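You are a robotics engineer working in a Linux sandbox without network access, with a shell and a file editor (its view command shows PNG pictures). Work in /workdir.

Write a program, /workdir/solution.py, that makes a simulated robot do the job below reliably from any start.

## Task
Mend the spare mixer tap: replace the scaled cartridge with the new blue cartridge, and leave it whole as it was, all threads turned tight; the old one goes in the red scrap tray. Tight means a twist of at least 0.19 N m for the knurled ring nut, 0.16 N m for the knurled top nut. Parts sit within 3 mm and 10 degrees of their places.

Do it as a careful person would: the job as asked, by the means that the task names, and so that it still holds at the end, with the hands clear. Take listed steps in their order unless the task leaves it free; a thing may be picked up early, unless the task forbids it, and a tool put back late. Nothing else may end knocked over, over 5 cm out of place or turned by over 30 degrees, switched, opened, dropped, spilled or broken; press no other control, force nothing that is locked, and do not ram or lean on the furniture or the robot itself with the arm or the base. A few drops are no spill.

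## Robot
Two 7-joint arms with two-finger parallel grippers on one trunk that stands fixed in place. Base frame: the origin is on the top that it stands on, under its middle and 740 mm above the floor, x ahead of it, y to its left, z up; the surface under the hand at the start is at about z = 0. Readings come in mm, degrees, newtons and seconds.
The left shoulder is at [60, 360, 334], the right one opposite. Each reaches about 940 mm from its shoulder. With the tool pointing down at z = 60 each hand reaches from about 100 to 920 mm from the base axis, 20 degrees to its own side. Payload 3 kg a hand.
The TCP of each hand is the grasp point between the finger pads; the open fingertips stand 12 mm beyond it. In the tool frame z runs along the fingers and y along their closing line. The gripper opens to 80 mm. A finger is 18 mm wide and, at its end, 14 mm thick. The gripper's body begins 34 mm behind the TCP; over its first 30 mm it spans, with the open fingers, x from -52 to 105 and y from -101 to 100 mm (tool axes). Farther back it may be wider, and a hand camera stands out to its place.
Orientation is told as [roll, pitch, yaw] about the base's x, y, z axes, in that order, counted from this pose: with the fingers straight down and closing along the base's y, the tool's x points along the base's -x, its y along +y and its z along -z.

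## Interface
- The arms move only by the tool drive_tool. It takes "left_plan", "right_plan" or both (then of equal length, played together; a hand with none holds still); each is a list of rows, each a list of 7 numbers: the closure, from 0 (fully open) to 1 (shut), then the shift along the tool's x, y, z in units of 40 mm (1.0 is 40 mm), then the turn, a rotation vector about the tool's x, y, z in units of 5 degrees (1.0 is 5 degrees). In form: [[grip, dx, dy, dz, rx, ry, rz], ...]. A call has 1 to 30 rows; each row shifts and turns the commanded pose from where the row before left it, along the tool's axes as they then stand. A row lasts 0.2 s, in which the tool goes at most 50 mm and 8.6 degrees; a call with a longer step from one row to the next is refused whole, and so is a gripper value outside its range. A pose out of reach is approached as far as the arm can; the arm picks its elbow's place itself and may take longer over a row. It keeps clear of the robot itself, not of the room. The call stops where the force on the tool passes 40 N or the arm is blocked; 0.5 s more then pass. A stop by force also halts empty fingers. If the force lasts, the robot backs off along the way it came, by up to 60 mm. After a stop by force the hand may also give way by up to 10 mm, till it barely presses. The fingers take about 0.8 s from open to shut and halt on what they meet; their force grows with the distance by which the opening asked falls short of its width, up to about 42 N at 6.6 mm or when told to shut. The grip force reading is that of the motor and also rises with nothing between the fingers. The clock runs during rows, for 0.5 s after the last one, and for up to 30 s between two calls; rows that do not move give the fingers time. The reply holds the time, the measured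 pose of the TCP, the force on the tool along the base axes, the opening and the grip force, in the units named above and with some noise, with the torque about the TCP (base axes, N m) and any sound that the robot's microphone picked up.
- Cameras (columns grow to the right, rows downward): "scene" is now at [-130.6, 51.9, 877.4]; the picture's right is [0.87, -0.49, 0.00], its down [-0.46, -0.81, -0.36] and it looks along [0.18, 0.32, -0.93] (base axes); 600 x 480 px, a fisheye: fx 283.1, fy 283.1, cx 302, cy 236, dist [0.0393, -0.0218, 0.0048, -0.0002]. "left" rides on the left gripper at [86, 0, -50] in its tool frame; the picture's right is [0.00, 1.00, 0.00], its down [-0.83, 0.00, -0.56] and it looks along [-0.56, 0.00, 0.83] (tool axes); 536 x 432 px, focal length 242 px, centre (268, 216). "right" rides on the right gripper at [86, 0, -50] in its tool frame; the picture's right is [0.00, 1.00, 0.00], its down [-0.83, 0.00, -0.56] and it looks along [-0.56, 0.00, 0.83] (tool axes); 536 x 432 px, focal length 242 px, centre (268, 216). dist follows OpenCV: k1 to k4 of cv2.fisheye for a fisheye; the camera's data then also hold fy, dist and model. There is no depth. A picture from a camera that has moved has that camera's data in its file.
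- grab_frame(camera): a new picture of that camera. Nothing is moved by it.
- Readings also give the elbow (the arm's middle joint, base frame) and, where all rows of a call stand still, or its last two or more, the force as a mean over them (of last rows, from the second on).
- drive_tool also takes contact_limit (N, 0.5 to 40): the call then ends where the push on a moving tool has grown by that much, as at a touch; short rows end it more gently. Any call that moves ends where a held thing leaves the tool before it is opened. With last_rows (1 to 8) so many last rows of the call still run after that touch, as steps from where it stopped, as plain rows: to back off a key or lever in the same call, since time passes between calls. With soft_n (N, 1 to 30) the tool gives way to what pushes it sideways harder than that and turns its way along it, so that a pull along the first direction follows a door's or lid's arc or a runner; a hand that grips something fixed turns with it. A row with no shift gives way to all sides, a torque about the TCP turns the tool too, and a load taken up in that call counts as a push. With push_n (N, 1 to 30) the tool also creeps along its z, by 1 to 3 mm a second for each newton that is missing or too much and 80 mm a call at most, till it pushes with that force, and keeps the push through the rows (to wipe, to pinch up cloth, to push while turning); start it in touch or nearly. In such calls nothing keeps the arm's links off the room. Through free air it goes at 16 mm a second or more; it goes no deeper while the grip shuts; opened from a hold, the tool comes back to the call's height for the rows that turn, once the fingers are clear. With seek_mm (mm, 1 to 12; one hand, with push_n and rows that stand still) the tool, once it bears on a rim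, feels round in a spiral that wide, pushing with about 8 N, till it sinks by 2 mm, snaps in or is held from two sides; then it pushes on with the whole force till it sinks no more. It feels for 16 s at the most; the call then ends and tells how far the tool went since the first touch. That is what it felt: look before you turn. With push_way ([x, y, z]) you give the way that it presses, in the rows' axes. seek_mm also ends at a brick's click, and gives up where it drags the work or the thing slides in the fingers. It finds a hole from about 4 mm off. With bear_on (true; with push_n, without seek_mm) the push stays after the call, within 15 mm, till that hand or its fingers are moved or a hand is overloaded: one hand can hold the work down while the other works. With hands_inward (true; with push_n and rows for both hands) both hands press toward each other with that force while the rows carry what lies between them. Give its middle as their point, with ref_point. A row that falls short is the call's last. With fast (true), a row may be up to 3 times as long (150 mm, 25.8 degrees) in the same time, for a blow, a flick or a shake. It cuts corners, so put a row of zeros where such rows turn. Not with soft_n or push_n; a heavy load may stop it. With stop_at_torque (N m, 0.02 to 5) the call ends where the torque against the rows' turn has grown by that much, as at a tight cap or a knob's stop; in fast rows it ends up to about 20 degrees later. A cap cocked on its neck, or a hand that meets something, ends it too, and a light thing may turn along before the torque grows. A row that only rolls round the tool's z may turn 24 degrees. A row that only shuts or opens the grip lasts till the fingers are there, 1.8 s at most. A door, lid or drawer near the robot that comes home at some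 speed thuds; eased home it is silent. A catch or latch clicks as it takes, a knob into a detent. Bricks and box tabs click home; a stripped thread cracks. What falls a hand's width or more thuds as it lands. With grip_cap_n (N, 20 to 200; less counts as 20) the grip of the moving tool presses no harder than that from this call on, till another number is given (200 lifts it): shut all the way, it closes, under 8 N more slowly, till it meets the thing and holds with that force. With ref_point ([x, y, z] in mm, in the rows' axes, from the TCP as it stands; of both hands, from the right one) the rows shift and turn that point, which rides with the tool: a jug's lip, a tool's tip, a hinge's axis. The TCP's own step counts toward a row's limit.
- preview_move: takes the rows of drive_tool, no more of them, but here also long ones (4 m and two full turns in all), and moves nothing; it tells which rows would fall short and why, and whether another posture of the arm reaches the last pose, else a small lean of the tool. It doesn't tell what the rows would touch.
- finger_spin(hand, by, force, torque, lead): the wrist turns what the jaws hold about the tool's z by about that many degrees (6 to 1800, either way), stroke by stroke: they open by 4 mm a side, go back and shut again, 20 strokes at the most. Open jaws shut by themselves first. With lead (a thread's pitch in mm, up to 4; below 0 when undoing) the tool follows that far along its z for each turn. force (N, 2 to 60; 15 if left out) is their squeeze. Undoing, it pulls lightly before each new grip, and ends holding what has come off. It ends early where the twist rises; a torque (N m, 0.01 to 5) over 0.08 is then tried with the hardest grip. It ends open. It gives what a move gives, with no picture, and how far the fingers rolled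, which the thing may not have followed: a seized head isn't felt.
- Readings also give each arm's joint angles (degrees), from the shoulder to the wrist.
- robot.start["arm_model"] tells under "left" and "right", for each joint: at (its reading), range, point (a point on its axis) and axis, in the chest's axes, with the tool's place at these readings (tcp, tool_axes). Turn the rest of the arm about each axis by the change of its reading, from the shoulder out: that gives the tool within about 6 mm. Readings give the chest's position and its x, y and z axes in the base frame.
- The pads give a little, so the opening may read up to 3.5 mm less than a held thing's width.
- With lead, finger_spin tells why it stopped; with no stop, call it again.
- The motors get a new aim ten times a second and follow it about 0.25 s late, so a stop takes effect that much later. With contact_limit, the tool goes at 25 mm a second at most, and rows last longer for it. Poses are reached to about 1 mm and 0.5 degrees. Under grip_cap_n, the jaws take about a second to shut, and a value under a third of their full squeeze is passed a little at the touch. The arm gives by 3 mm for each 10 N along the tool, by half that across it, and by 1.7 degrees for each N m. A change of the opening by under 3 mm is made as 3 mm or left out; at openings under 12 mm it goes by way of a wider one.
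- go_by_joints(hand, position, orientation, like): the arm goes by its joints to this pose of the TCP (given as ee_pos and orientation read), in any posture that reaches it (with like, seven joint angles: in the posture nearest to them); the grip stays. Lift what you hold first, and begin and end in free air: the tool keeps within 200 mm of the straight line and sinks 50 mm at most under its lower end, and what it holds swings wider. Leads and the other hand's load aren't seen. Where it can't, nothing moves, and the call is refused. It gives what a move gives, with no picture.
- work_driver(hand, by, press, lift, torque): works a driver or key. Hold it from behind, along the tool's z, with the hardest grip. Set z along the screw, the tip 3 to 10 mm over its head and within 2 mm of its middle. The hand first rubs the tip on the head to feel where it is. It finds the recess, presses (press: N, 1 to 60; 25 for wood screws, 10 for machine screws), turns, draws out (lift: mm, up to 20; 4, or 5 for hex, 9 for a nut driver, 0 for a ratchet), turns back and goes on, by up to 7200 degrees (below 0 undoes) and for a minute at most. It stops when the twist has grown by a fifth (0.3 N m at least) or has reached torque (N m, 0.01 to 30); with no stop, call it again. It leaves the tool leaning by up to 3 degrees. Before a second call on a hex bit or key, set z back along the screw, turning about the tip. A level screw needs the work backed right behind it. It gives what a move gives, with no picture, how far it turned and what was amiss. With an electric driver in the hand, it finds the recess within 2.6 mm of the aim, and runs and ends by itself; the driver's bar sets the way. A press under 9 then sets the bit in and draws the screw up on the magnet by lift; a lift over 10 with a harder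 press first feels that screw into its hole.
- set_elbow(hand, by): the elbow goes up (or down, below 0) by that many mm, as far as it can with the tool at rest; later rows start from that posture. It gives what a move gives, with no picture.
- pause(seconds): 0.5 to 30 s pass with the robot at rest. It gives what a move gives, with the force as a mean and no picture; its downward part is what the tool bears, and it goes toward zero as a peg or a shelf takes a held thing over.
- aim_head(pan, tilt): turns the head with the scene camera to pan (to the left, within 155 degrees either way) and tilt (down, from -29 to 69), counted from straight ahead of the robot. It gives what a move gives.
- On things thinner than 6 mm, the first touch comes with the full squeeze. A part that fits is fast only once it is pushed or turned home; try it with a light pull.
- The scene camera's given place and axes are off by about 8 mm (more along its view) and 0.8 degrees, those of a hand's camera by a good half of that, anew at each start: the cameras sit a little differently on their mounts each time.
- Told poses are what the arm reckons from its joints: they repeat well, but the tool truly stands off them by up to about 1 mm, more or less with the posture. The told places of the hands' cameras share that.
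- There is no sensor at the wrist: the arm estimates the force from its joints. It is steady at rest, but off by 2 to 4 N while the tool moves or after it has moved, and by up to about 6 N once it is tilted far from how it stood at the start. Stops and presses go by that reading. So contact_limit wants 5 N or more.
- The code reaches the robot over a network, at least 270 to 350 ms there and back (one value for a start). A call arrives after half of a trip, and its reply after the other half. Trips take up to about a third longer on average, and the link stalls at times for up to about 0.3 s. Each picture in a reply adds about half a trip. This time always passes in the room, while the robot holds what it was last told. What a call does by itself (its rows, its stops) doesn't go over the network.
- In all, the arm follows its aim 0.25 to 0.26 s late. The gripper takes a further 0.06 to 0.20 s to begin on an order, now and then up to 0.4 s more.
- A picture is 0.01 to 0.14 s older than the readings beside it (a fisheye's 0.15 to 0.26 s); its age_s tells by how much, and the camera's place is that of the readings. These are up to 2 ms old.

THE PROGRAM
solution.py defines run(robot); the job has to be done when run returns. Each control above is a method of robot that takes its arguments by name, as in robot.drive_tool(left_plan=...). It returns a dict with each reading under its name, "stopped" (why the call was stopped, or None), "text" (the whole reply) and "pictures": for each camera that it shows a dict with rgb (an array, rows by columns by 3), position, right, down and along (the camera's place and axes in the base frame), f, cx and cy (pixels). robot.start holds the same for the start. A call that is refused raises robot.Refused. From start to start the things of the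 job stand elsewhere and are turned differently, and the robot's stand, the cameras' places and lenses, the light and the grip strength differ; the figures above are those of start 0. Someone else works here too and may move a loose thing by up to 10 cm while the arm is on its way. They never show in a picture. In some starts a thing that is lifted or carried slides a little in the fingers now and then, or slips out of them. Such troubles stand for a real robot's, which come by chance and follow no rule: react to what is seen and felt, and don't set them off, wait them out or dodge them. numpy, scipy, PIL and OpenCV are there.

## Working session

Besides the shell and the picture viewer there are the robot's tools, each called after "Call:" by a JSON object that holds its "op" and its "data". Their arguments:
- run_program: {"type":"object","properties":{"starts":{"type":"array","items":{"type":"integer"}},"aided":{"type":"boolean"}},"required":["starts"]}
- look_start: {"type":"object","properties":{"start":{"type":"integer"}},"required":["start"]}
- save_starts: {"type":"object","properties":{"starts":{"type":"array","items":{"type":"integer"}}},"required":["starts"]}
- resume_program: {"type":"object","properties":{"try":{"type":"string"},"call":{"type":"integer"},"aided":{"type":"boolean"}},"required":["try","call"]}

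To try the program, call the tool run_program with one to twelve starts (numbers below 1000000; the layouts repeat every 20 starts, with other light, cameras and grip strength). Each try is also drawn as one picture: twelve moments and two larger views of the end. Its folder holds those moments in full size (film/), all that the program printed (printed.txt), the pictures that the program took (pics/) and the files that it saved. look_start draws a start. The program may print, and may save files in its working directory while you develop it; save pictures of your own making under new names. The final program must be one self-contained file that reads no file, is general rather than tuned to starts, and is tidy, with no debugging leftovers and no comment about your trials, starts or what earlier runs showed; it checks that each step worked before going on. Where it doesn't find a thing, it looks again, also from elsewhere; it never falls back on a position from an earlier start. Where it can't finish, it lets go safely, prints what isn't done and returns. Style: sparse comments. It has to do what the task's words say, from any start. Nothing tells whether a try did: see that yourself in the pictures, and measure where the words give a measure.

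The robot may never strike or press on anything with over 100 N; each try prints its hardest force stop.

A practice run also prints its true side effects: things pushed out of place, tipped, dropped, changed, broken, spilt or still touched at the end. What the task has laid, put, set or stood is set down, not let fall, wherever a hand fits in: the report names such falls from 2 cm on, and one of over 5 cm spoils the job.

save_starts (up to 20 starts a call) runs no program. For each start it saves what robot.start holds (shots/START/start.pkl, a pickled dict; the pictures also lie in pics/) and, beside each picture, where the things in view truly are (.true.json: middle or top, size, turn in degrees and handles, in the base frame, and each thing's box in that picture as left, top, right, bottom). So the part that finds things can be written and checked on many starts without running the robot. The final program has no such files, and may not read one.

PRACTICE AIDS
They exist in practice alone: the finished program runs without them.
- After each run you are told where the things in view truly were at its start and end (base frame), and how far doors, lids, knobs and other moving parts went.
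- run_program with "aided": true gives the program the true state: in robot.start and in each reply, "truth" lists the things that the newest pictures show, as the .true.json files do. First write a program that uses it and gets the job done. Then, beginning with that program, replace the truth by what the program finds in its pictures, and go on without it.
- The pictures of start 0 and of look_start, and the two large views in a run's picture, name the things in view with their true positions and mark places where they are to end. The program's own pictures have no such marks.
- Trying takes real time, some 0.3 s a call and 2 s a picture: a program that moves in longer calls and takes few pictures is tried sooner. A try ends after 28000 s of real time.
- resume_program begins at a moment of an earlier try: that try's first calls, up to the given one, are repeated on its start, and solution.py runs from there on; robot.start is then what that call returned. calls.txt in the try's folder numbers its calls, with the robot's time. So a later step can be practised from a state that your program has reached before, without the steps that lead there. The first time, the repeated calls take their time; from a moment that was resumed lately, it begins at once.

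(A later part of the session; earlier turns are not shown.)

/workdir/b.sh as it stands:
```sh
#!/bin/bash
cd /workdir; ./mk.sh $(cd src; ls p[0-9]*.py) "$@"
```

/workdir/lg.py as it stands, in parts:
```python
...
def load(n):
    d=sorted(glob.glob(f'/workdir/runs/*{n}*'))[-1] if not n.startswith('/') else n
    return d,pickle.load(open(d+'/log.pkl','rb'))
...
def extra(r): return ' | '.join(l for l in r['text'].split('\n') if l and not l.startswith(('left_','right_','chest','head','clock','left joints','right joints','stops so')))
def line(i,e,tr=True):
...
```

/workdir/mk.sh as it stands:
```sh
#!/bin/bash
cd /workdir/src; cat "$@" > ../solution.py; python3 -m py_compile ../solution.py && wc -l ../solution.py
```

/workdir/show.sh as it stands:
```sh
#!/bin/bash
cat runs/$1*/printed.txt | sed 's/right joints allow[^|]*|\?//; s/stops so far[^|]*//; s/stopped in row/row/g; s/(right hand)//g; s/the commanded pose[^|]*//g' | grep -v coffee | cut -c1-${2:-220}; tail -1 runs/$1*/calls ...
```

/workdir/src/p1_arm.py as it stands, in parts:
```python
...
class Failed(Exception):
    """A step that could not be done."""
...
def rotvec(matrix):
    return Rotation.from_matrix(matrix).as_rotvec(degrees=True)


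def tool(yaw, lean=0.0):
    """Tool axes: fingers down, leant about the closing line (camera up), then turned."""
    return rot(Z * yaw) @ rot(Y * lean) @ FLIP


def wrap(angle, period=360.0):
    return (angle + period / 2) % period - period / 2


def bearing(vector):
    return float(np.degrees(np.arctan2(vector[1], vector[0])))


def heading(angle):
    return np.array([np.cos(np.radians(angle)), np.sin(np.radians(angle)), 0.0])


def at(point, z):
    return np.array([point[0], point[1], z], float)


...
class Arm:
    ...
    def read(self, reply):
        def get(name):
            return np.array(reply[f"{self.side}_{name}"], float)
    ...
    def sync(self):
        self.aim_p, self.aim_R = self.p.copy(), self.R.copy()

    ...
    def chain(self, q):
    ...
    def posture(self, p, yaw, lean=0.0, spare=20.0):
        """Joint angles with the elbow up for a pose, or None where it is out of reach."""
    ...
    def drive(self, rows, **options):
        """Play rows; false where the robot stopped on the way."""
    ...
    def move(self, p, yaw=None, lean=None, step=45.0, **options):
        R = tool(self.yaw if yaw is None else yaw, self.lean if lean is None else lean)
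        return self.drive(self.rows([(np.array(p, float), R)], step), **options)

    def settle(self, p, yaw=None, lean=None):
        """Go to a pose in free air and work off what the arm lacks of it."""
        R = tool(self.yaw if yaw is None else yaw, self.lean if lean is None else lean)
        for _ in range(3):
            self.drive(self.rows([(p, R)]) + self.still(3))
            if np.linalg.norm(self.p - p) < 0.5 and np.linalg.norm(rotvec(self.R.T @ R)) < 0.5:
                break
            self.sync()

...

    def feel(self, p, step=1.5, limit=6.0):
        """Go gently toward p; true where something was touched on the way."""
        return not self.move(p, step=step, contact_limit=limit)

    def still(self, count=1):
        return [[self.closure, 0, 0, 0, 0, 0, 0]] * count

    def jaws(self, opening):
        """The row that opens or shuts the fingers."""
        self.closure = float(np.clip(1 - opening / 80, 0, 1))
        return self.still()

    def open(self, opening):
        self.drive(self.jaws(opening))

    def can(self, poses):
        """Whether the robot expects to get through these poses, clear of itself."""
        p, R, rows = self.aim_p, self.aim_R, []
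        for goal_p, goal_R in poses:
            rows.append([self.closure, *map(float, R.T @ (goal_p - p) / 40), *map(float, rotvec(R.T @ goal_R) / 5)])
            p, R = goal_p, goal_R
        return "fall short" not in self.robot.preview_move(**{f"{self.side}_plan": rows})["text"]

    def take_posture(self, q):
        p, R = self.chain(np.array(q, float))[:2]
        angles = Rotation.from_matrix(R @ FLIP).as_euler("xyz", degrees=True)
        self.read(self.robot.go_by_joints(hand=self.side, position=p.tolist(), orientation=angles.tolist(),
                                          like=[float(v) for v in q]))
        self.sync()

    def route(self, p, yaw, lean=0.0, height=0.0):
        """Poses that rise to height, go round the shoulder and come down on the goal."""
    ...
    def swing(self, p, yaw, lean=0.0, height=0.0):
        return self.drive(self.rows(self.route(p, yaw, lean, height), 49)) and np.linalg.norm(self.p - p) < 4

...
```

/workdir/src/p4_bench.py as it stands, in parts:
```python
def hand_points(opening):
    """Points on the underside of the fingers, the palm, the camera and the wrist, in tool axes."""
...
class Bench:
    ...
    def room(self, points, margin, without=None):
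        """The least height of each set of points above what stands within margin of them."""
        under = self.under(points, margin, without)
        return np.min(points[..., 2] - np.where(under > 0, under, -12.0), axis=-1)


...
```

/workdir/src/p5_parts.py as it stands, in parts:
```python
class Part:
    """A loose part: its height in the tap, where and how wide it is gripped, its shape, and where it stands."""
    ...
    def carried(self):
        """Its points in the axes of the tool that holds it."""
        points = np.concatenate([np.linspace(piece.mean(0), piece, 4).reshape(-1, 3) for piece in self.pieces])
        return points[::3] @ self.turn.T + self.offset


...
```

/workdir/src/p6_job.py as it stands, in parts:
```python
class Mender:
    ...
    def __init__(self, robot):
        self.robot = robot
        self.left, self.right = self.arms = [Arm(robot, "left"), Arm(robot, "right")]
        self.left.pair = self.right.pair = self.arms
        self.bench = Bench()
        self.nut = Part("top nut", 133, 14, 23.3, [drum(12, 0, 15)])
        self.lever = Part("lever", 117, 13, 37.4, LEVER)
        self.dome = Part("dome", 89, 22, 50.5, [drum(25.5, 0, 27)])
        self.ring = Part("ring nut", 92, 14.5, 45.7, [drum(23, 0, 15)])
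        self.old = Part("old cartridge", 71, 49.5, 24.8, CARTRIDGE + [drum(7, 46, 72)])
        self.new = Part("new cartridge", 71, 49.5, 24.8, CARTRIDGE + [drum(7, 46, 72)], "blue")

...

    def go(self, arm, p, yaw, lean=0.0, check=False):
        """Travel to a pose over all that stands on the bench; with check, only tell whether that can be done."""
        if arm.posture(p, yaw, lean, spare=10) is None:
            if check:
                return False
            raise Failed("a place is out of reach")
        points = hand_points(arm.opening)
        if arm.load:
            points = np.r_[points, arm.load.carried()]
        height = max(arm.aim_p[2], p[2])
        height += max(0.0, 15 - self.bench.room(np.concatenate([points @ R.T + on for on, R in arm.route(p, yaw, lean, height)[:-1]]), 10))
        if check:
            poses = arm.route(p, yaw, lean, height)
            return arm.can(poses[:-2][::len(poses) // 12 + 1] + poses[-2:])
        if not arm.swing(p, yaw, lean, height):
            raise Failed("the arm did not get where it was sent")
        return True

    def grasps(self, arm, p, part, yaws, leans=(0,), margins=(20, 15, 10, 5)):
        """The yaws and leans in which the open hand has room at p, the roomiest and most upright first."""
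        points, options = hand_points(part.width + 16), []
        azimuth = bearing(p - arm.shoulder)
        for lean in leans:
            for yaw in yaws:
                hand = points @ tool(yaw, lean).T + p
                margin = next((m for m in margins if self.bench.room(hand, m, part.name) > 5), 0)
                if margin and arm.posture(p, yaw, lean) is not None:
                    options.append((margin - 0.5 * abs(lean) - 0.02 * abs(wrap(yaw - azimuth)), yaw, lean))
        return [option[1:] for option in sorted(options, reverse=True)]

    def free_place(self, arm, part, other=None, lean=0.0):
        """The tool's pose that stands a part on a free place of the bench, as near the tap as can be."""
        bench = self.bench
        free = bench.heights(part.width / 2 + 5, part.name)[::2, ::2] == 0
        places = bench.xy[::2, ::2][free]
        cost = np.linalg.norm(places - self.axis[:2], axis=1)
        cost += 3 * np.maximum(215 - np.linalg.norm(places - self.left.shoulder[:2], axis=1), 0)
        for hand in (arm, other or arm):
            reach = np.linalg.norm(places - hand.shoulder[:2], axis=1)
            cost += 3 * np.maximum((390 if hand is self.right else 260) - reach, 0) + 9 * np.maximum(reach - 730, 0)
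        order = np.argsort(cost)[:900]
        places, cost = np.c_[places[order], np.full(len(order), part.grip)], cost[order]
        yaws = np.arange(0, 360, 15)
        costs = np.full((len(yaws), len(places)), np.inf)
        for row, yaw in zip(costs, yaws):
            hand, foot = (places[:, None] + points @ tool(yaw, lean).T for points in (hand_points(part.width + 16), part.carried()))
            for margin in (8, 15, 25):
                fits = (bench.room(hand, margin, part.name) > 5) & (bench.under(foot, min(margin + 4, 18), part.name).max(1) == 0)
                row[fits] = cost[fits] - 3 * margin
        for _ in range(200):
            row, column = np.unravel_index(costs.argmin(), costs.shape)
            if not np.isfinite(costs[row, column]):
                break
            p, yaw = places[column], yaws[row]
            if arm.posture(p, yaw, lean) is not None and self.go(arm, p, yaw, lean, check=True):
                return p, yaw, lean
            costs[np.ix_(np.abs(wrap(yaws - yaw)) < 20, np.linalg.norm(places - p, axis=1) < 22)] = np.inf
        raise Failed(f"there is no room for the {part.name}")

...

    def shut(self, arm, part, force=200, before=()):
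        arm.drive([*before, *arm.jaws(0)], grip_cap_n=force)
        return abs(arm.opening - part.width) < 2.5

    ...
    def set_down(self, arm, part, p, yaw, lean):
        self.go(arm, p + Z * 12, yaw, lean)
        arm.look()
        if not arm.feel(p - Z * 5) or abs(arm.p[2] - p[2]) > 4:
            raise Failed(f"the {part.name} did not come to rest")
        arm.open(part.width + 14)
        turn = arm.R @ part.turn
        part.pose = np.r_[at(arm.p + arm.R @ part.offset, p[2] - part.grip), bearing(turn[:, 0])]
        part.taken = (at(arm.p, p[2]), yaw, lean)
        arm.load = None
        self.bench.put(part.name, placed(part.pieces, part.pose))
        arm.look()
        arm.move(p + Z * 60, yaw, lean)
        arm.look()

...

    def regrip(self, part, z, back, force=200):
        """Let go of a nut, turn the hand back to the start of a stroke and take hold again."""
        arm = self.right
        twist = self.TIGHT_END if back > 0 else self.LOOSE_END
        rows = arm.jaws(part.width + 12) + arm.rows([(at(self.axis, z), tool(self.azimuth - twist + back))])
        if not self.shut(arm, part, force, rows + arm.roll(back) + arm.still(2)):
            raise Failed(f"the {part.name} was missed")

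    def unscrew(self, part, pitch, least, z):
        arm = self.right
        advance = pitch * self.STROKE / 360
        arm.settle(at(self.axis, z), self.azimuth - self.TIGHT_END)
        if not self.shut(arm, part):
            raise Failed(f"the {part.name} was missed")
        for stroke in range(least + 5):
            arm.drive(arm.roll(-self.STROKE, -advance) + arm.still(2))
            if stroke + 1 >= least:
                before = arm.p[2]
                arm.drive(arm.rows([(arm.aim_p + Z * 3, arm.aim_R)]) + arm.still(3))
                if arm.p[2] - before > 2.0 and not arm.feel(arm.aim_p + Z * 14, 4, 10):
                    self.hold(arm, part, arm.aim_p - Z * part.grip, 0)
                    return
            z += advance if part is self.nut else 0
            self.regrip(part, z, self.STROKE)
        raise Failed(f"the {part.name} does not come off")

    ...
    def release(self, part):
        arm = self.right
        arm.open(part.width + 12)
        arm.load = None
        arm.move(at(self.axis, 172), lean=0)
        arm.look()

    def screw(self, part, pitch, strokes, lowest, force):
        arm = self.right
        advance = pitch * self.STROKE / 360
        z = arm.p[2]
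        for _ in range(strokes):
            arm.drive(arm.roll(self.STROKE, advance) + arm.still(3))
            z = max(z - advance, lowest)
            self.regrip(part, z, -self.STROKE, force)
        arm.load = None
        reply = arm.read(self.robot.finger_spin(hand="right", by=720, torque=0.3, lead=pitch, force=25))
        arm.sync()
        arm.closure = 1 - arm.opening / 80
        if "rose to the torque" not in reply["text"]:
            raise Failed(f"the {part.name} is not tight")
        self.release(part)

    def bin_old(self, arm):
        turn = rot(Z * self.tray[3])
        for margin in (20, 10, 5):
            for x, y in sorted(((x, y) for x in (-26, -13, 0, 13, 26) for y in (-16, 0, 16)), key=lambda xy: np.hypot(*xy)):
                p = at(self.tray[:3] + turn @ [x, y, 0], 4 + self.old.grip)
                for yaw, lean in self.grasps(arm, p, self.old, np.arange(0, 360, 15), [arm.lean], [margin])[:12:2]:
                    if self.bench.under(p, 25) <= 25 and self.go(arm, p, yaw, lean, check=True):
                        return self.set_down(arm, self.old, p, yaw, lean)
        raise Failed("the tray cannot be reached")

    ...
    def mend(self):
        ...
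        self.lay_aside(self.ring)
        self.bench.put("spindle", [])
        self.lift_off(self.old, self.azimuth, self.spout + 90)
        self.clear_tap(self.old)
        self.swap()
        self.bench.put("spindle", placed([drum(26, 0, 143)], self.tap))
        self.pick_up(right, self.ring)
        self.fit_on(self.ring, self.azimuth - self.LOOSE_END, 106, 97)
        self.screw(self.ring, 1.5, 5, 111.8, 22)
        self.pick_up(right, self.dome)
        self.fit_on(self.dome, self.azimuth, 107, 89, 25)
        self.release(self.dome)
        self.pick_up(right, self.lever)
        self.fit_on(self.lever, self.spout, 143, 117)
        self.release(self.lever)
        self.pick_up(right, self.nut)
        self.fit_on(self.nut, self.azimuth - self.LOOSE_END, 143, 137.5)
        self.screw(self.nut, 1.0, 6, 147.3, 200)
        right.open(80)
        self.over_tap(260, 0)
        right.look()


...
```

```bash
cd /workdir && python3 lg.py 023_start1 -8 0 | cut -c1-330; python3 -c "
import lg; d,D=lg.load('023_start1'); print(lg.extra(D['log'][-1]['reply'])); print(D['log'][-1]['reply']['right_joint angles'])"; python3 lg.py 023_start1 0 200 prev | cut -c1-80| uniq -c -f1
```

```text
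118 251s r unscrew:ring nut/regrip:ring nut/shut:ring nut [282.2  44.8 110.9] y-31 w46.3 F[ 2  0 -2] T0.09 
119 255s r unscrew:ring nut [282.4  45.  111.6] y-127 w46.3 F[-2  0  1] T0.04 
120 257s r unscrew:ring nut [281.9  45.3 114.6] y-127 w46.3 F[-1  0 -1] T0.02 
121 258s r unscrew:ring nut/feel/move [282.1  45.  129. ] y-127 w46.3 F[-1  1 -2] T0.11 
122 259s r lay_aside:ring nut/clear_tap:ring nut/move [282.7  44.7 166.2] y-127 w46.3 F[ 1  0 -1] T-0.05 
123 261s r lay_aside:ring nut/clear_tap:ring nut [282.9  44.9 166.2] y-127 w46.3 F[ 1  0 -1] T-0.06 
124 LOOK lay_aside:ring nut/clear_tap:ring nut/look new[155 164  36]y70t0 lev[135  60   8]y-30t0 ring[283  45 159]y152t0 dome[190 120  14]y-166t0 nut[191 -19   8]y-12t0 old[281  45 107]y-90t0 tray[282 285  13]y-90t0
125 265s r lay_aside:ring nut/set_down:ring nut/go/swing [ 79.9 140.3 136.4] y-120 w46.3 F[-1 -1 -1] T0.17 right hand out of reach, approached as far as the arm can: row 8 (row 8: the arm would meet the robot's body; 
right hand out of reach, approached as far as the arm can: row 8 (row 8: the arm would meet the robot's body; short by 12.0 mm and 0.0 degrees)
[-75.3, -11.6, 163.5, 137.4, 6.7, 31.6, -157.3]
      1 25 prev share_out:lever/free_place:lever/go/can ok
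      1 26 prev share_out:dome/free_place:dome/go/can ok
      1 27 prev share_out:ring nut/free_place:ring nut/go/can ok
      1 28 prev share_out:top nut/free_place:top nut/go/can ok
```

```bash
cd /workdir && python3 -c "
import lg,numpy as np; d,D=lg.load('023_start1')
for i,e in enumerate(D['log']):
    r=e['reply']
    if e['call']=='drive_tool' and 'right_plan' in e['kw'] and len(e['kw']['right_plan'])>7: print(i,'/'.join(e['stack'][1:3])[:32],np.round(r['right_ee_pos']).astype(int),np.round(r['right_joint angles']).astype(int),np.round(r['right_elbow']).astype(int))
" | sed -n '4,60p'
```

```text
39 feel_axis/move [282  45 160] [ 36   3  25 145  -2  32  94] [ 113 -278  646]
46 unscrew:top nut/drive [282  45 148] [  21    6   39  145   -7   31 -168] [ 129 -277  642]
47 unscrew:top nut/regrip:top nut [282  45 148] [ 39   5  22 145  -3  31  94] [ 120 -272  643]
48 unscrew:top nut/drive [282  45 149] [  20    6   40  145   -7   31 -168] [ 129 -278  643]
49 unscrew:top nut/regrip:top nut [282  45 150] [ 38   4  23 145  -3  30  94] [ 119 -273  643]
50 unscrew:top nut/drive [282  45 151] [  19    5   41  145   -7   31 -168] [ 128 -279  643]
51 unscrew:top nut/regrip:top nut [283  45 151] [ 37   4  24 145  -4  31  94] [ 119 -274  643]
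52 unscrew:top nut/drive [282  45 152] [  19    5   42  145   -6   31 -168] [ 127 -279  643]
53 unscrew:top nut/regrip:top nut [282  45 152] [ 36   4  25 145  -3  31  94] [ 118 -275  644]
54 unscrew:top nut/drive [282  44 153] [  19    5   41  145   -6   32 -168] [ 126 -279  644]
56 unscrew:top nut/regrip:top nut [282  45 153] [ 36   4  25 145  -4  31  94] [ 118 -275  644]
57 unscrew:top nut/drive [282  45 154] [  20    5   41  145   -6   32 -168] [ 124 -280  644]
63 lay_aside:top nut/set_down:top n [191 -19  28] [ 43  19  16 157 -44   7 -63] [ 174 -224  608]
65 lay_aside:top nut/set_down:top n [190 -19  16] [ 47  21  11 155 -48   5 -60] [ 178 -211  600]
71 lift_off:lever/go [282  46 169] [ -5   4  66 144  -7  35 -23] [ 122 -290  647]
81 lay_aside:lever/set_down:lever [170  40  26] [ 32  27  32 146 -54  17 -36] [ 210 -214  584]
83 lay_aside:lever/set_down:lever [170  40  12] [ 34  29  29 145 -57  16 -33] [ 216 -204  575]
89 lift_off:dome/go [282  44 168] [-31 -29  95 142  43  44 -30] [ -32 -208  608]
99 lay_aside:dome/set_down:dome [190 120  35] [-54 -39 135 132  57  32  51] [ -37 -129  544]
101 lay_aside:dome/set_down:dome [190 120  22] [-56 -40 138 131  57  31  50] [ -32 -122  538]
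110 unscrew:ring nut/drive [282  44 112] [ -91  -11  154  145   12   26 -181] [  99 -227  630]
111 unscrew:ring nut/regrip:ring nut [282  45 110] [-39 -43 106 140  63  48  49] [ -69 -151  549]
112 unscrew:ring nut/drive [282  45 112] [ -78  -13  142  144   18   26 -185] [  82 -218  627]
113 unscrew:ring nut/regrip:ring nut [282  45 110] [-39 -43 106 140  63  48  49] [ -69 -152  550]
114 unscrew:ring nut/drive [282  45 112] [ -78  -13  142  144   18   27 -185] [  82 -218  627]
115 unscrew:ring nut/regrip:ring nut [282  45 110] [-39 -43 106 140  63  48  49] [ -68 -152  551]
116 unscrew:ring nut/drive [282  45 111] [ -76  -13  140  144   20   26 -186] [  78 -216  627]
118 unscrew:ring nut/regrip:ring nut [282  45 111] [-38 -45 105 139  65  49  48] [ -77 -149  542]
119 unscrew:ring nut/drive [282  45 112] [ -74  -14  138  144   21   27 -187] [  76 -215  626]
125 lay_aside:ring nut/set_down:ring [ 80 140 136] [ -75  -12  164  137    7   32 -157] [  47 -217  628]
```

```bash
cd /workdir && python3 - <<'EOF'
s=open('src/p6_job.py').read()
a=s.index("    def go(self"); b=s.index("    def grasps(")
s=s[:a]+'''    def lack(self, arm, poses, margin):
        """How much higher the hand and its load must go to pass through these poses."""
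        points = hand_points(arm.opening)
        if arm.load:
            points = np.r_[points, arm.load.carried()]
        return max(0.0, 15 - self.bench.room(np.concatenate([points @ R.T + p for p, R in poses]), margin))

    def straighten(self, arm):
        """Bring an elbow that has strayed sideways back over the arm's line."""
        elbow = arm.chain(arm.q)[3][3] - arm.shoulder
        if abs(np.cross(heading(bearing(arm.p - arm.shoulder)), elbow)[2]) < 50:
            return
        for _ in range(4):
            goal = arm.posture(arm.aim_p, arm.yaw, arm.lean, spare=2)
            if goal is None:
                return
            lack = self.lack(arm, [arm.chain(q)[:2] for q in np.linspace(arm.q, goal, 15)], 25)
            if not lack:
                try:
                    return arm.take_posture(goal)
                except self.robot.Refused:
                    lack = 40
            arm.move(arm.aim_p + Z * min(lack + 20, 120))

    def course(self, arm, p, yaw, lean):
        height = max(arm.aim_p[2], p[2])
        return height + self.lack(arm, arm.route(p, yaw, lean, height)[:-1], 10)

    def reaches(self, arm, p, yaw, lean=0.0):
        if arm.posture(p, yaw, lean) is None:
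            return False
        poses = arm.route(p, yaw, lean, self.course(arm, p, yaw, lean))
        return arm.can(poses[:-2][::len(poses) // 12 + 1] + poses[-2:])

    def go(self, arm, p, yaw, lean=0.0):
        """Travel to a pose over all that stands on the bench."""
        for _ in range(3):
            self.straighten(arm)
            height = self.course(arm, p, yaw, lean)
            if arm.swing(at(p, height), yaw, lean, height):
                self.straighten(arm)
                if arm.move(p, yaw, lean) and np.linalg.norm(arm.p - p) < 4:
                    return
            arm.move(arm.aim_p + Z * 40)
        raise Failed("the arm did not get where it was sent")

'''+s[b:]
import re
s=re.sub(r"self\.go\(arm, p, yaw, lean, check=True\)","self.reaches(arm, p, yaw, lean)",s)
s=s.replace("arm.posture(p, yaw, lean) is not None and self.reaches","self.reaches")
s=s.replace('''        order = np.argsort(cost)[:900]''','''            toward = (places - hand.shoulder[:2]) / reach[:, None]
            cost += 3 * np.maximum(130 - np.abs(toward @ [-hand.shoulder[1], hand.shoulder[0]]), 0)
        order = np.argsort(cost)[:900]''')
open('src/p6_job.py','w').write(s)
EOF
./b.sh dev1.py
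```

```text
1098 ../solution.py
```

Call:
{"op": "run_program", "data": {"starts": [1], "aided": true}}

```text
start 1: the program ran to its end; ended at 694 s after 312 calls; force stops 2, the hardest at 40 N; side effects: none; picture: runs/024_start1/film.png
truly, at the start (base frame, mm): blue cartridge middle [155.0, 164.0, 36.0], turned 70.0 degrees; loose chrome lever middle [282.0, 85.0, 125.0], turned -90.0 degrees; chrome dome middle [282.0, 45.0, 103.0], turned -90.0 degrees; knurled top nut middle [282.0, 45.0, 141.0], turned -90.0 degrees; mend scrap top [282.0, 285.0, 4.0], turned -90.0 degrees; vent tube middle [462.0, -93.0, 51.0], turned 90.0 degrees; tap leaflet middle [529.0, 230.0, 133.0], turned -97.0 degrees; vent tube middle [462.0, -155.0, 51.0], turned 90.0 degrees; vent tube middle [462.0, -217.0, 51.0], turned 90.0 degrees; vent stand middle [462.0, -155.0, 23.0], turned -90.0 degrees; green baby bottle middle [357.0, -100.0, 55.0], turned -70.0 degrees; red scrap tray middle [282.0, 285.0, 13.0], turned -90.0 degrees; yellow baby bottle middle [357.0, -183.0, 55.0], turned -50.0 degrees
truly, at the end (base frame, mm): loose chrome lever middle [275.0, 85.0, 125.0], turned -80.0 degrees; chrome dome middle [282.0, 45.0, 103.0], turned -92.0 degrees; knurled top nut middle [282.0, 45.0, 140.0], turned -88.0 degrees; scaled cartridge middle [278.0, 282.0, 40.0], turned -76.0 degrees; mend scrap top [282.0, 285.0, 4.0], turned -90.0 degrees; yellow hood middle [247.0, -93.0, 23.0], turned 90.0 degrees; green baby bottle middle [357.0, -100.0, 55.0], turned -70.0 degrees; pink collar middle [247.0, -171.0, 10.0], turned 90.0 degrees; red scrap tray middle [282.0, 285.0, 13.0], turned -90.0 degrees; vent stand middle [462.0, -155.0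, 23.0], turned -90.0 degrees; tap leaflet middle [529.0, 230.0, 133.0], turned -97.0 degrees; teat middle [247.0, -249.0, 19.0], turned 90.0 degrees; green hood middle [247.0, -327.0, 23.0], turned 90.0 degrees
axis [282.   44.9   0. ] [281.71  45.12   0.02  90.05]
new cartridge [153.74 164.17   0.   340.  ] 0.44830122590065
new cartridge foot 70.9 False
ring nut foot 96.1 True
dome foot 90.6 True
lever foot 118.30000000000001 True
top nut foot 137.2 True
Not done: the top nut is not tight
```

```bash
cd /workdir && python3 lg.py 024_start1 150 400 'fit_on.*(feel|LOOK)|LOOK fit_on|screw|straighten|LOOK release' | sed 's/tray\[.*//; s/stopped in row//; s/(right hand): the force on the tool changed by.*/touch/' | cut -c1-250
```

```text
178 347s r new cartridge/pick_up:new cartridge/go/straighten/take_posture [153.8 164.2 280.9] y140 w41.1 F[0 0 3] T-0.07 
193 372s r swap/fit_on:new cartridge/feel/move [281.9  45.5 120.4] y-20 w24.7 F[-1 -2  5] T0.00 
213 LOOK fit_on:ring nut/look new[281  45 107]y-90t0 lev[135  59   8]y-29t0 ring[281  45 161]y144t0 dome[190 119  14]y-166t0 nut[191 -20   8]y-15t0 
217 413s r fit_on:ring nut/feel/move [282.2  45.4 110.6] y-127 w45.0 F[-1 -2  2] T0.09 STOP  8 touch
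218 LOOK fit_on:ring nut/look new[280  45 107]y-90t0 lev[135  59   8]y-29t0 ring[282  45 104]y144t0 dome[190 119  14]y-166t0 nut[191 -20   8]y-15t0 
219 418s r screw:ring nut [281.5  45.1 109.5] y-30 w45.0 F[ 0 -1  0] T0.10 
220 423s r screw:ring nut/regrip:ring nut/shut:ring nut [281.9  44.7 111.8] y-127 w46.0 F[ 2 -1  1] T0.00 
221 427s r screw:ring nut [282.5  44.9 110.7] y-31 w46.0 F[4 1 2] T0.08 
222 433s r screw:ring nut/regrip:ring nut/shut:ring nut [281.7  44.6 111.5] y-127 w46.5 F[2 0 0] T-0.10 
223 437s r screw:ring nut [282.1  45.  110.4] y-31 w46.5 F[4 0 0] T0.01 
224 442s r screw:ring nut/regrip:ring nut/shut:ring nut [281.9  44.8 111.1] y-127 w46.5 F[-1  1  0] T0.01 
225 446s r screw:ring nut [282.   44.9 110.3] y-31 w46.5 F[4 0 1] T0.04 
226 452s r screw:ring nut/regrip:ring nut/shut:ring nut [281.9  45.2 111.2] y-127 w46.3 F[1 0 0] T0.08 
227 454s r screw:ring nut [282.2  44.5 112.2] y92 w45.8 F[1 0 1] T0.20 STOP  8 (right hand): the force on the tool passed its limit at 40 N (the readings are from after the
228 461s r screw:ring nut/regrip:ring nut/shut:ring nut [281.7  44.6 112. ] y-127 w57.7 F[0 1 1] T-0.06 
229 463s r screw:ring nut/regrip:ring nut/shut:ring nut [281.8  44.6 112. ] y-127 w46.5 F[0 1 1] T-0.06 
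230 477s r screw:ring nut [281.9  44.8 111.8] y-145 w70.2 F[ 1 -1  1] T0.02 STOP fingers rolled: 18.0 | strokes: 2 | stopped: the twist at the wrist rose to the torque asked for
231 478s r screw:ring nut/release:ring nut/open [281.9  44.8 111.7] y-145 w60.3 F[ 1 -1  1] T-0.01 
232 480s r screw:ring nut/release:ring nut/move [281.7  45.1 172.4] y-145 w57.2 F[ 2 -2  0] T-0.06 
233 LOOK screw:ring nut/release:ring nut/look new[280  45 107]y-90t0 lev[135  59   8]y-29t0 ring[282  45 100]y125t0 dome[190 119  14]y-166t0 nut[191 -20   8]y-15t0 
249 LOOK fit_on:dome/look new[280  45 107]y-90t0 lev[135  59   8]y-29t0 ring[282  45 100]y125t0 dome[283  45 166]y-90t0 nut[191 -20   8]y-15t0 
253 514s r fit_on:dome/feel/move [281.7  44.7 112.6] y61 w50.7 F[0 0 3] T0.03 STOP  13 touch
254 516s r fit_on:dome/feel/move [282.1  45.2 109.4] y61 w50.7 F[-2 -5 20] T0.14 heard: snap
255 LOOK fit_on:dome/look new[280  45 107]y-90t0 lev[135  59   8]y-29t0 dome[282  45 103]y-92t0 nut[191 -20   8]y-15t0 old[278 282  40]y-76t0 
258 LOOK release:dome/look new[280  45 107]y-90t0 lev[135  59   8]y-29t0 dome[282  45 103]y-92t0 nut[191 -20   8]y-15t0 old[278 282  40]y-76t0 
274 LOOK fit_on:lever/look new[280  45 107]y-90t0 lev[282  84 157]y-90t3 dome[282  45 103]y-92t0 nut[191 -20   8]y-15t0 
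277 554s r fit_on:lever/feel/move [282.2  45.  131.3] y90 w37.2 F[ 0 -1  1] T0.06 STOP  17 touch
278 LOOK fit_on:lever/look new[281  45 107]y-90t0 lev[282  85 124]y-90t3 dome[282  45 103]y-92t0 nut[191 -20   8]y-15t0 
281 LOOK release:lever/look new[281  45 107]y-90t0 lev[282  85 123]y-90t4 dome[282  45 103]y-92t0 nut[191 -20   8]y-15t0 old[278 282  40]y-76t0 
295 LOOK fit_on:top nut/look new[281  45 107]y-90t0 lev[282  85 123]y-90t4 dome[282  45 103]y-92t0 nut[282  45 160]y53t0 
297 581s r fit_on:top nut/feel/move [281.6  44.7 151.2] y-126 w22.6 F[0 0 2] T0.03 STOP  6 touch
298 LOOK fit_on:top nut/look new[281  45 107]y-90t0 lev[282  85 123]y-90t4 dome[282  45 103]y-92t0 nut[282  45 145]y53t0 
299 586s r screw:top nut [282.3  45.  150.4] y-30 w22.6 F[3 2 0] T0.00 
300 591s r screw:top nut/regrip:top nut/shut:top nut [282.2  45.5 149.6] y-127 w22.6 F[-3  1  1] T0.00 
301 594s r screw:top nut [281.8  45.3 149.2] y-31 w22.6 F[-3 -2  2] T0.11 
302 600s r screw:top nut/regrip:top nut/shut:top nut [282.2  45.2 148.9] y-127 w22.9 F[-2  2  1] T0.04 
303 604s r screw:top nut [281.9  45.  147.9] y-31 w22.9 F[0 0 0] T0.08 
304 608s r screw:top nut/regrip:top nut/shut:top nut [282.4  45.2 147.5] y-127 w22.9 F[-1  0  2] T0.14 
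305 612s r screw:top nut [281.6  45.3 146.5] y-31 w22.9 F[-2  0  2] T0.09 
306 618s r screw:top nut/regrip:top nut/shut:top nut [282.1  45.3 146. ] y-127 w22.9 F[1 0 0] T0.04 
307 622s r screw:top nut [281.9  45.3 145.3] y-31 w22.9 F[-3 -1  1] T0.10 
308 626s r screw:top nut/regrip:top nut/shut:top nut [282.6  45.4 145.6] y-127 w22.6 F[-1  1  1] T0.07 
309 630s r screw:top nut [281.7  45.3 145.2] y-31 w22.6 F[-4 -3  4] T0.44 
310 635s r screw:top nut/regrip:top nut/shut:top nut [282.   44.9 145.7] y-127 w22.9 F[1 0 1] T0.20 
311 694s r screw:top nut [282.   45.2 145.7] y54 w36.1 F[1 0 0] T-0.03 fingers rolled: 720.0 | strokes: 7
```

```bash
cd /workdir && python3 -c "
import lg,numpy as np; d,D=lg.load('024_start1')
for i,e in enumerate(D['log']):
    r=e['reply']
    if r.get('stopped') and 'as much as' not in r['stopped']: print(i,lg.extra(r)[:400])
for i in (227,230,231,297,311): print(i,D['log'][i]['reply']['text'].split('\n')[-3:])
for i in range(297,311):
    e=D['log'][i]
    if e['call']=='drive_tool':
        P=np.array(e['kw']['right_plan']); print(i,len(P),np.round(P[:,1:4].sum(0)*40,2),np.round(P[:,4:].sum(0)*5,2),e['reply']['right_ee_pos'],e['reply']['right_orientation'])
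"; cat runs/024_start1/printed.txt | tail -5
```

```text
87 stopped in row 11 (right hand): the force on the tool passed its limit at 40 N (the readings are from after the stop); the commanded pose is now the measured one
ring nut foot 96.1 True
dome foot 90.6 True
lever foot 118.30000000000001 True
top nut foot 137.2 True
Not done: the top nut is not tightTraceback (most recent call last):
  File "<string>", line 4, in <module>
    r=e['reply']
      ~^^^^^^^^^
KeyError: 'reply'
```

```bash
cd /workdir && python3 -c "
import lg,numpy as np; d,D=lg.load('024_start1')
for i,e in enumerate(D['log']):
    r=e.get('reply')
    if not r: print(i,'REFUSED',e['call'],e['stack'],e['kw'])
    elif r.get('stopped') and 'as much as' not in r['stopped']: print(i,lg.extra(r)[:400])
for i in range(297,311):
    e=D['log'][i]
    if e['call']=='drive_tool':
        P=np.array(e['kw']['right_plan']); print(i,len(P),np.round(P[:,1:4].sum(0)*40,2),np.round(P[:,4:].sum(0)*5,2),e['reply']['right_ee_pos'],e['reply']['right_orientation'])
print(D['log'][297]['reply']['stopped'])
"; python3 lg.py 024_start1 82 92 | cut -c1-220
```

```text
87 stopped in row 11 (right hand): the force on the tool passed its limit at 40 N (the readings are from after the stop); the commanded pose is now the measured one
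135 REFUSED go_by_joints ['mend', 'lay_aside:ring nut', 'set_down:ring nut', 'go', 'straighten', 'take_posture'] {'hand': 'right', 'position': [559.9977708763197, -50.00138260518588, 281.0007515815913], 'orientation': [0.0002584158467703208, 0.0003277005160316077, 74.99995930866271], 'like': [31.823746639463725, 9.698947758308634, 0.0, 113.88282771129684, -0.0022205834747585414, 56.4182867475386, -43.178593424351874]}
227 stopped in row 8 (right hand): the force on the tool passed its limit at 40 N (the readings are from after the stop); the commanded pose is now the measured one
230 fingers rolled: 18.0 | strokes: 2 | stopped: the twist at the wrist rose to the torque asked for
297 6 [ 0. -0. 12.] [-0.  0.  0.] [281.6, 44.7, 151.2] [-0.2, 0.0, -126.2]
299 15 [0.  0.  0.7] [  0.   0. 264.] [282.3, 45.0, 150.4] [0.1, 0.0, -30.2]
300 17 [-0.2  0.4 -0. ] [   0.    -0.2 -263.6] [282.2, 45.5, 149.6] [-0.1, 0.0, -126.7]
301 15 [0.  0.  0.7] [  0.   0. 264.] [281.8, 45.3, 149.2] [-0.1, -0.1, -31.1]
302 16 [0. 0. 0.] [   0.    0. -264.] [282.2, 45.2, 148.9] [0.1, 0.0, -126.6]
303 15 [0.  0.  0.7] [  0.   0. 264.] [281.9, 45.0, 147.9] [0.2, -0.1, -30.8]
304 16 [0. 0. 0.] [   0.    0. -264.] [282.4, 45.2, 147.5] [0.2, -0.1, -126.8]
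305 15 [0.  0.  0.7] [  0.   0. 264.] [281.6, 45.3, 146.5] [0.2, -0.1, -31.2]
306 16 [0. 0. 0.] [   0.    0. -264.] [282.1, 45.3, 146.0] [0.0, 0.1, -127.0]
307 15 [0.  0.  0.7] [  0.   0. 264.] [281.9, 45.3, 145.3] [0.0, 0.1, -31.2]
308 16 [0. 0. 0.] [   0.    0. -264.] [282.6, 45.4, 145.6] [-0.1, 0.0, -126.8]
309 15 [0.  0.  0.7] [  0.   0. 264.] [281.7, 45.3, 145.2] [0.0, 0.0, -30.6]
310 17 [ 0.  -0.  -0.5] [  -0.   -0. -264.] [282.0, 44.9, 145.7] [0.0, 0.1, -126.6]
stopped in row 6 (right hand): the force on the tool changed by as much as was asked; the commanded pose now lies on the row's line, as far along as the tool got
82 168s r lay_aside:lever/clear_tap:lever [282.   44.8 164.4] y90 w37.2 F[ 0 -1 -1] T-0.08 
83 LOOK lay_aside:lever/clear_tap:lever/look new[155 164  36]y70t0 lev[282  85 157]y-90t4 dome[282  45 103]y-90t0 nut[191 -20   8]y-15t0 old[281  45 107]y-90t0 tray[282 285  13]y-90t0
84 171s r lay_aside:lever/set_down:lever/go/swing [170.3  39.1 175.1] y150 w37.2 F[ 0  1 -1] T-0.06 
85 172s r lay_aside:lever/set_down:lever/go/move [170.2  39.6  24.6] y150 w37.2 F[0 1 0] T0.01 
86 LOOK lay_aside:lever/set_down:lever/look new[155 164  36]y70t0 lev[135  59  15]y-30t7 dome[282  45 103]y-90t0 nut[191 -20   8]y-15t0 tray[282 285  13]y-90t0
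87 176s r lay_aside:lever/set_down:lever/feel/move [169.7  39.5  12.4] y150 w37.2 F[ 0  1 -1] T-0.16 STOP stopped in row 11 (right hand): the force on the tool passed its limit at 40 N (the readings are from after th
88 177s r lay_aside:lever/set_down:lever/open [169.7  39.6  12.4] y150 w51.2 F[0 1 0] T-0.15 
89 LOOK lay_aside:lever/set_down:lever/look new[155 164  36]y70t0 lev[135  59   8]y-29t0 dome[282  45 103]y-90t0 nut[191 -20   8]y-15t0 tray[282 285  13]y-90t0
90 179s r lay_aside:lever/set_down:lever/move [170.1  39.7  72.8] y150 w51.2 F[ 1  1 -1] T-0.17 
91 LOOK lay_aside:lever/set_down:lever/look new[155 164  36]y70t0 lev[135  59   8]y-29t0 dome[282  45 103]y-90t0 nut[191 -20   8]y-15t0 tray[282 285  13]y-90t0
```

```bash
cd /workdir
python3 - <<'EOF'
s=open('src/p1_arm.py').read()
a=s.index("    def settle("); b=s.index("    def feel(")
s=s[:a]+'''    def settle(self, p, yaw=None, lean=None, first=()):
        """Go to a pose in free air, by the rows first where given, and work off what the arm lacks of it."""
        R = tool(self.yaw if yaw is None else yaw, self.lean if lean is None else lean)
        for _ in range(3):
            self.drive((first or self.rows([(p, R)])) + self.still(3))
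            if np.linalg.norm(self.p - p) < 0.6 and np.linalg.norm(rotvec(self.R.T @ R)) < 0.6:
                break
            self.sync()
            first = ()

    def roll(self, angle, advance=0.0, step=23.0):
        """Rows that turn the tool about its own axis and follow a thread."""
        count = int(np.ceil(abs(angle) / step))
        return [[self.closure, 0, 0, advance / count / 40, 0, 0, angle / count / 5]] * count

'''+s[b:]
open('src/p1_arm.py','w').write(s)

s=open('src/p6_job.py').read()
s=s.replace('Part("lever", 117, 13, 37.4','Part("lever", 117, 14.5, 37.4')
s=s.replace('''    def shut(self, arm, part, force=200, before=()):
        arm.drive([*before, *arm.jaws(0)], grip_cap_n=force)''','''    def shut(self, arm, part, force=200):
        arm.drive(arm.jaws(0), grip_cap_n=force)''')
a=s.index("    def regrip("); b=s.index("    def unscrew(")
s=s[:a]+'''    def twist(self):
        return wrap(self.azimuth - self.right.yaw + 40) - 40

    def regrip(self, part, z, twist, force=200):
        """Let go of a nut, turn the hand back to the start of a stroke and take hold again."""
        arm = self.right
        rows = arm.jaws(part.width + 12) + arm.rows([(at(self.axis, z), tool(arm.yaw))]) + arm.roll(twist - self.twist())
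        arm.settle(at(self.axis, z), self.azimuth - twist, 0, rows)
        if not self.shut(arm, part, force):
            raise Failed(f"the {part.name} was missed")

'''+s[b:]
s=s.replace("self.regrip(part, z, self.STROKE)","self.regrip(part, z, self.TIGHT_END)")
a=s.index("    def screw("); b=s.index("    def bin_old(")
s=s[:a]+'''    def screw(self, part, pitch, free_run, lowest, force, torque):
        """Run a nut down briskly, then slowly till the wrist feels the torque."""
        arm, idle = self.right, []
        z = arm.p[2]
        strokes = int(np.ceil(free_run / self.STROKE))
        for _ in range(strokes):
            arm.drive(arm.roll(free_run / strokes, pitch * free_run / strokes / 360) + arm.still(4))
            idle.append(arm.torque[2])
            z = max(z - pitch * free_run / strokes / 360, lowest)
            self.regrip(part, z, self.LOOSE_END, force)
        for _ in range(4):
            while self.twist() < self.TIGHT_END - 10:
                angle = min(self.TIGHT_END - self.twist(), 130)
                arm.drive(arm.roll(angle, pitch * angle / 360, 5), stop_at_torque=torque + 0.05)
                first = arm.torque[2]
                arm.drive(arm.roll(2) + arm.still(6))
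                print(part.name, "torque", round(first, 2), arm.torque[2], np.round(idle, 2), round(self.twist()))
                if arm.torque[2] - np.median(idle) > torque:
                    return self.release(part)
            self.regrip(part, lowest, self.LOOSE_END, force)
        raise Failed(f"the {part.name} is not tight")

'''+s[b:]
s=s.replace("self.screw(self.ring, 1.5, 5, 111.8, 22)","self.screw(self.ring, 1.5, 1020, 111.8, 28, 0.27)").replace("self.screw(self.nut, 1.0, 6, 147.3, 200)","self.screw(self.nut, 1.0, 1320, 147.3, 200, 0.21)")
s=s.replace("        order = np.argsort(cost)[:900]","        cost[places[:, 0] > 570] = np.inf\n        order = np.argsort(cost)[:900]")
s=s.replace("if not arm.feel(p - Z * 5) or","if not arm.feel(p - Z * 5, 1.2) or").replace("self.go(arm, p + Z * 12, yaw, lean)","self.go(arm, p + Z * 16, yaw, lean)\n        arm.move(p + Z * 6, step=5)")
open('src/p6_job.py','w').write(s)
EOF
./b.sh dev1.py
```

```text
1110 ../solution.py
```

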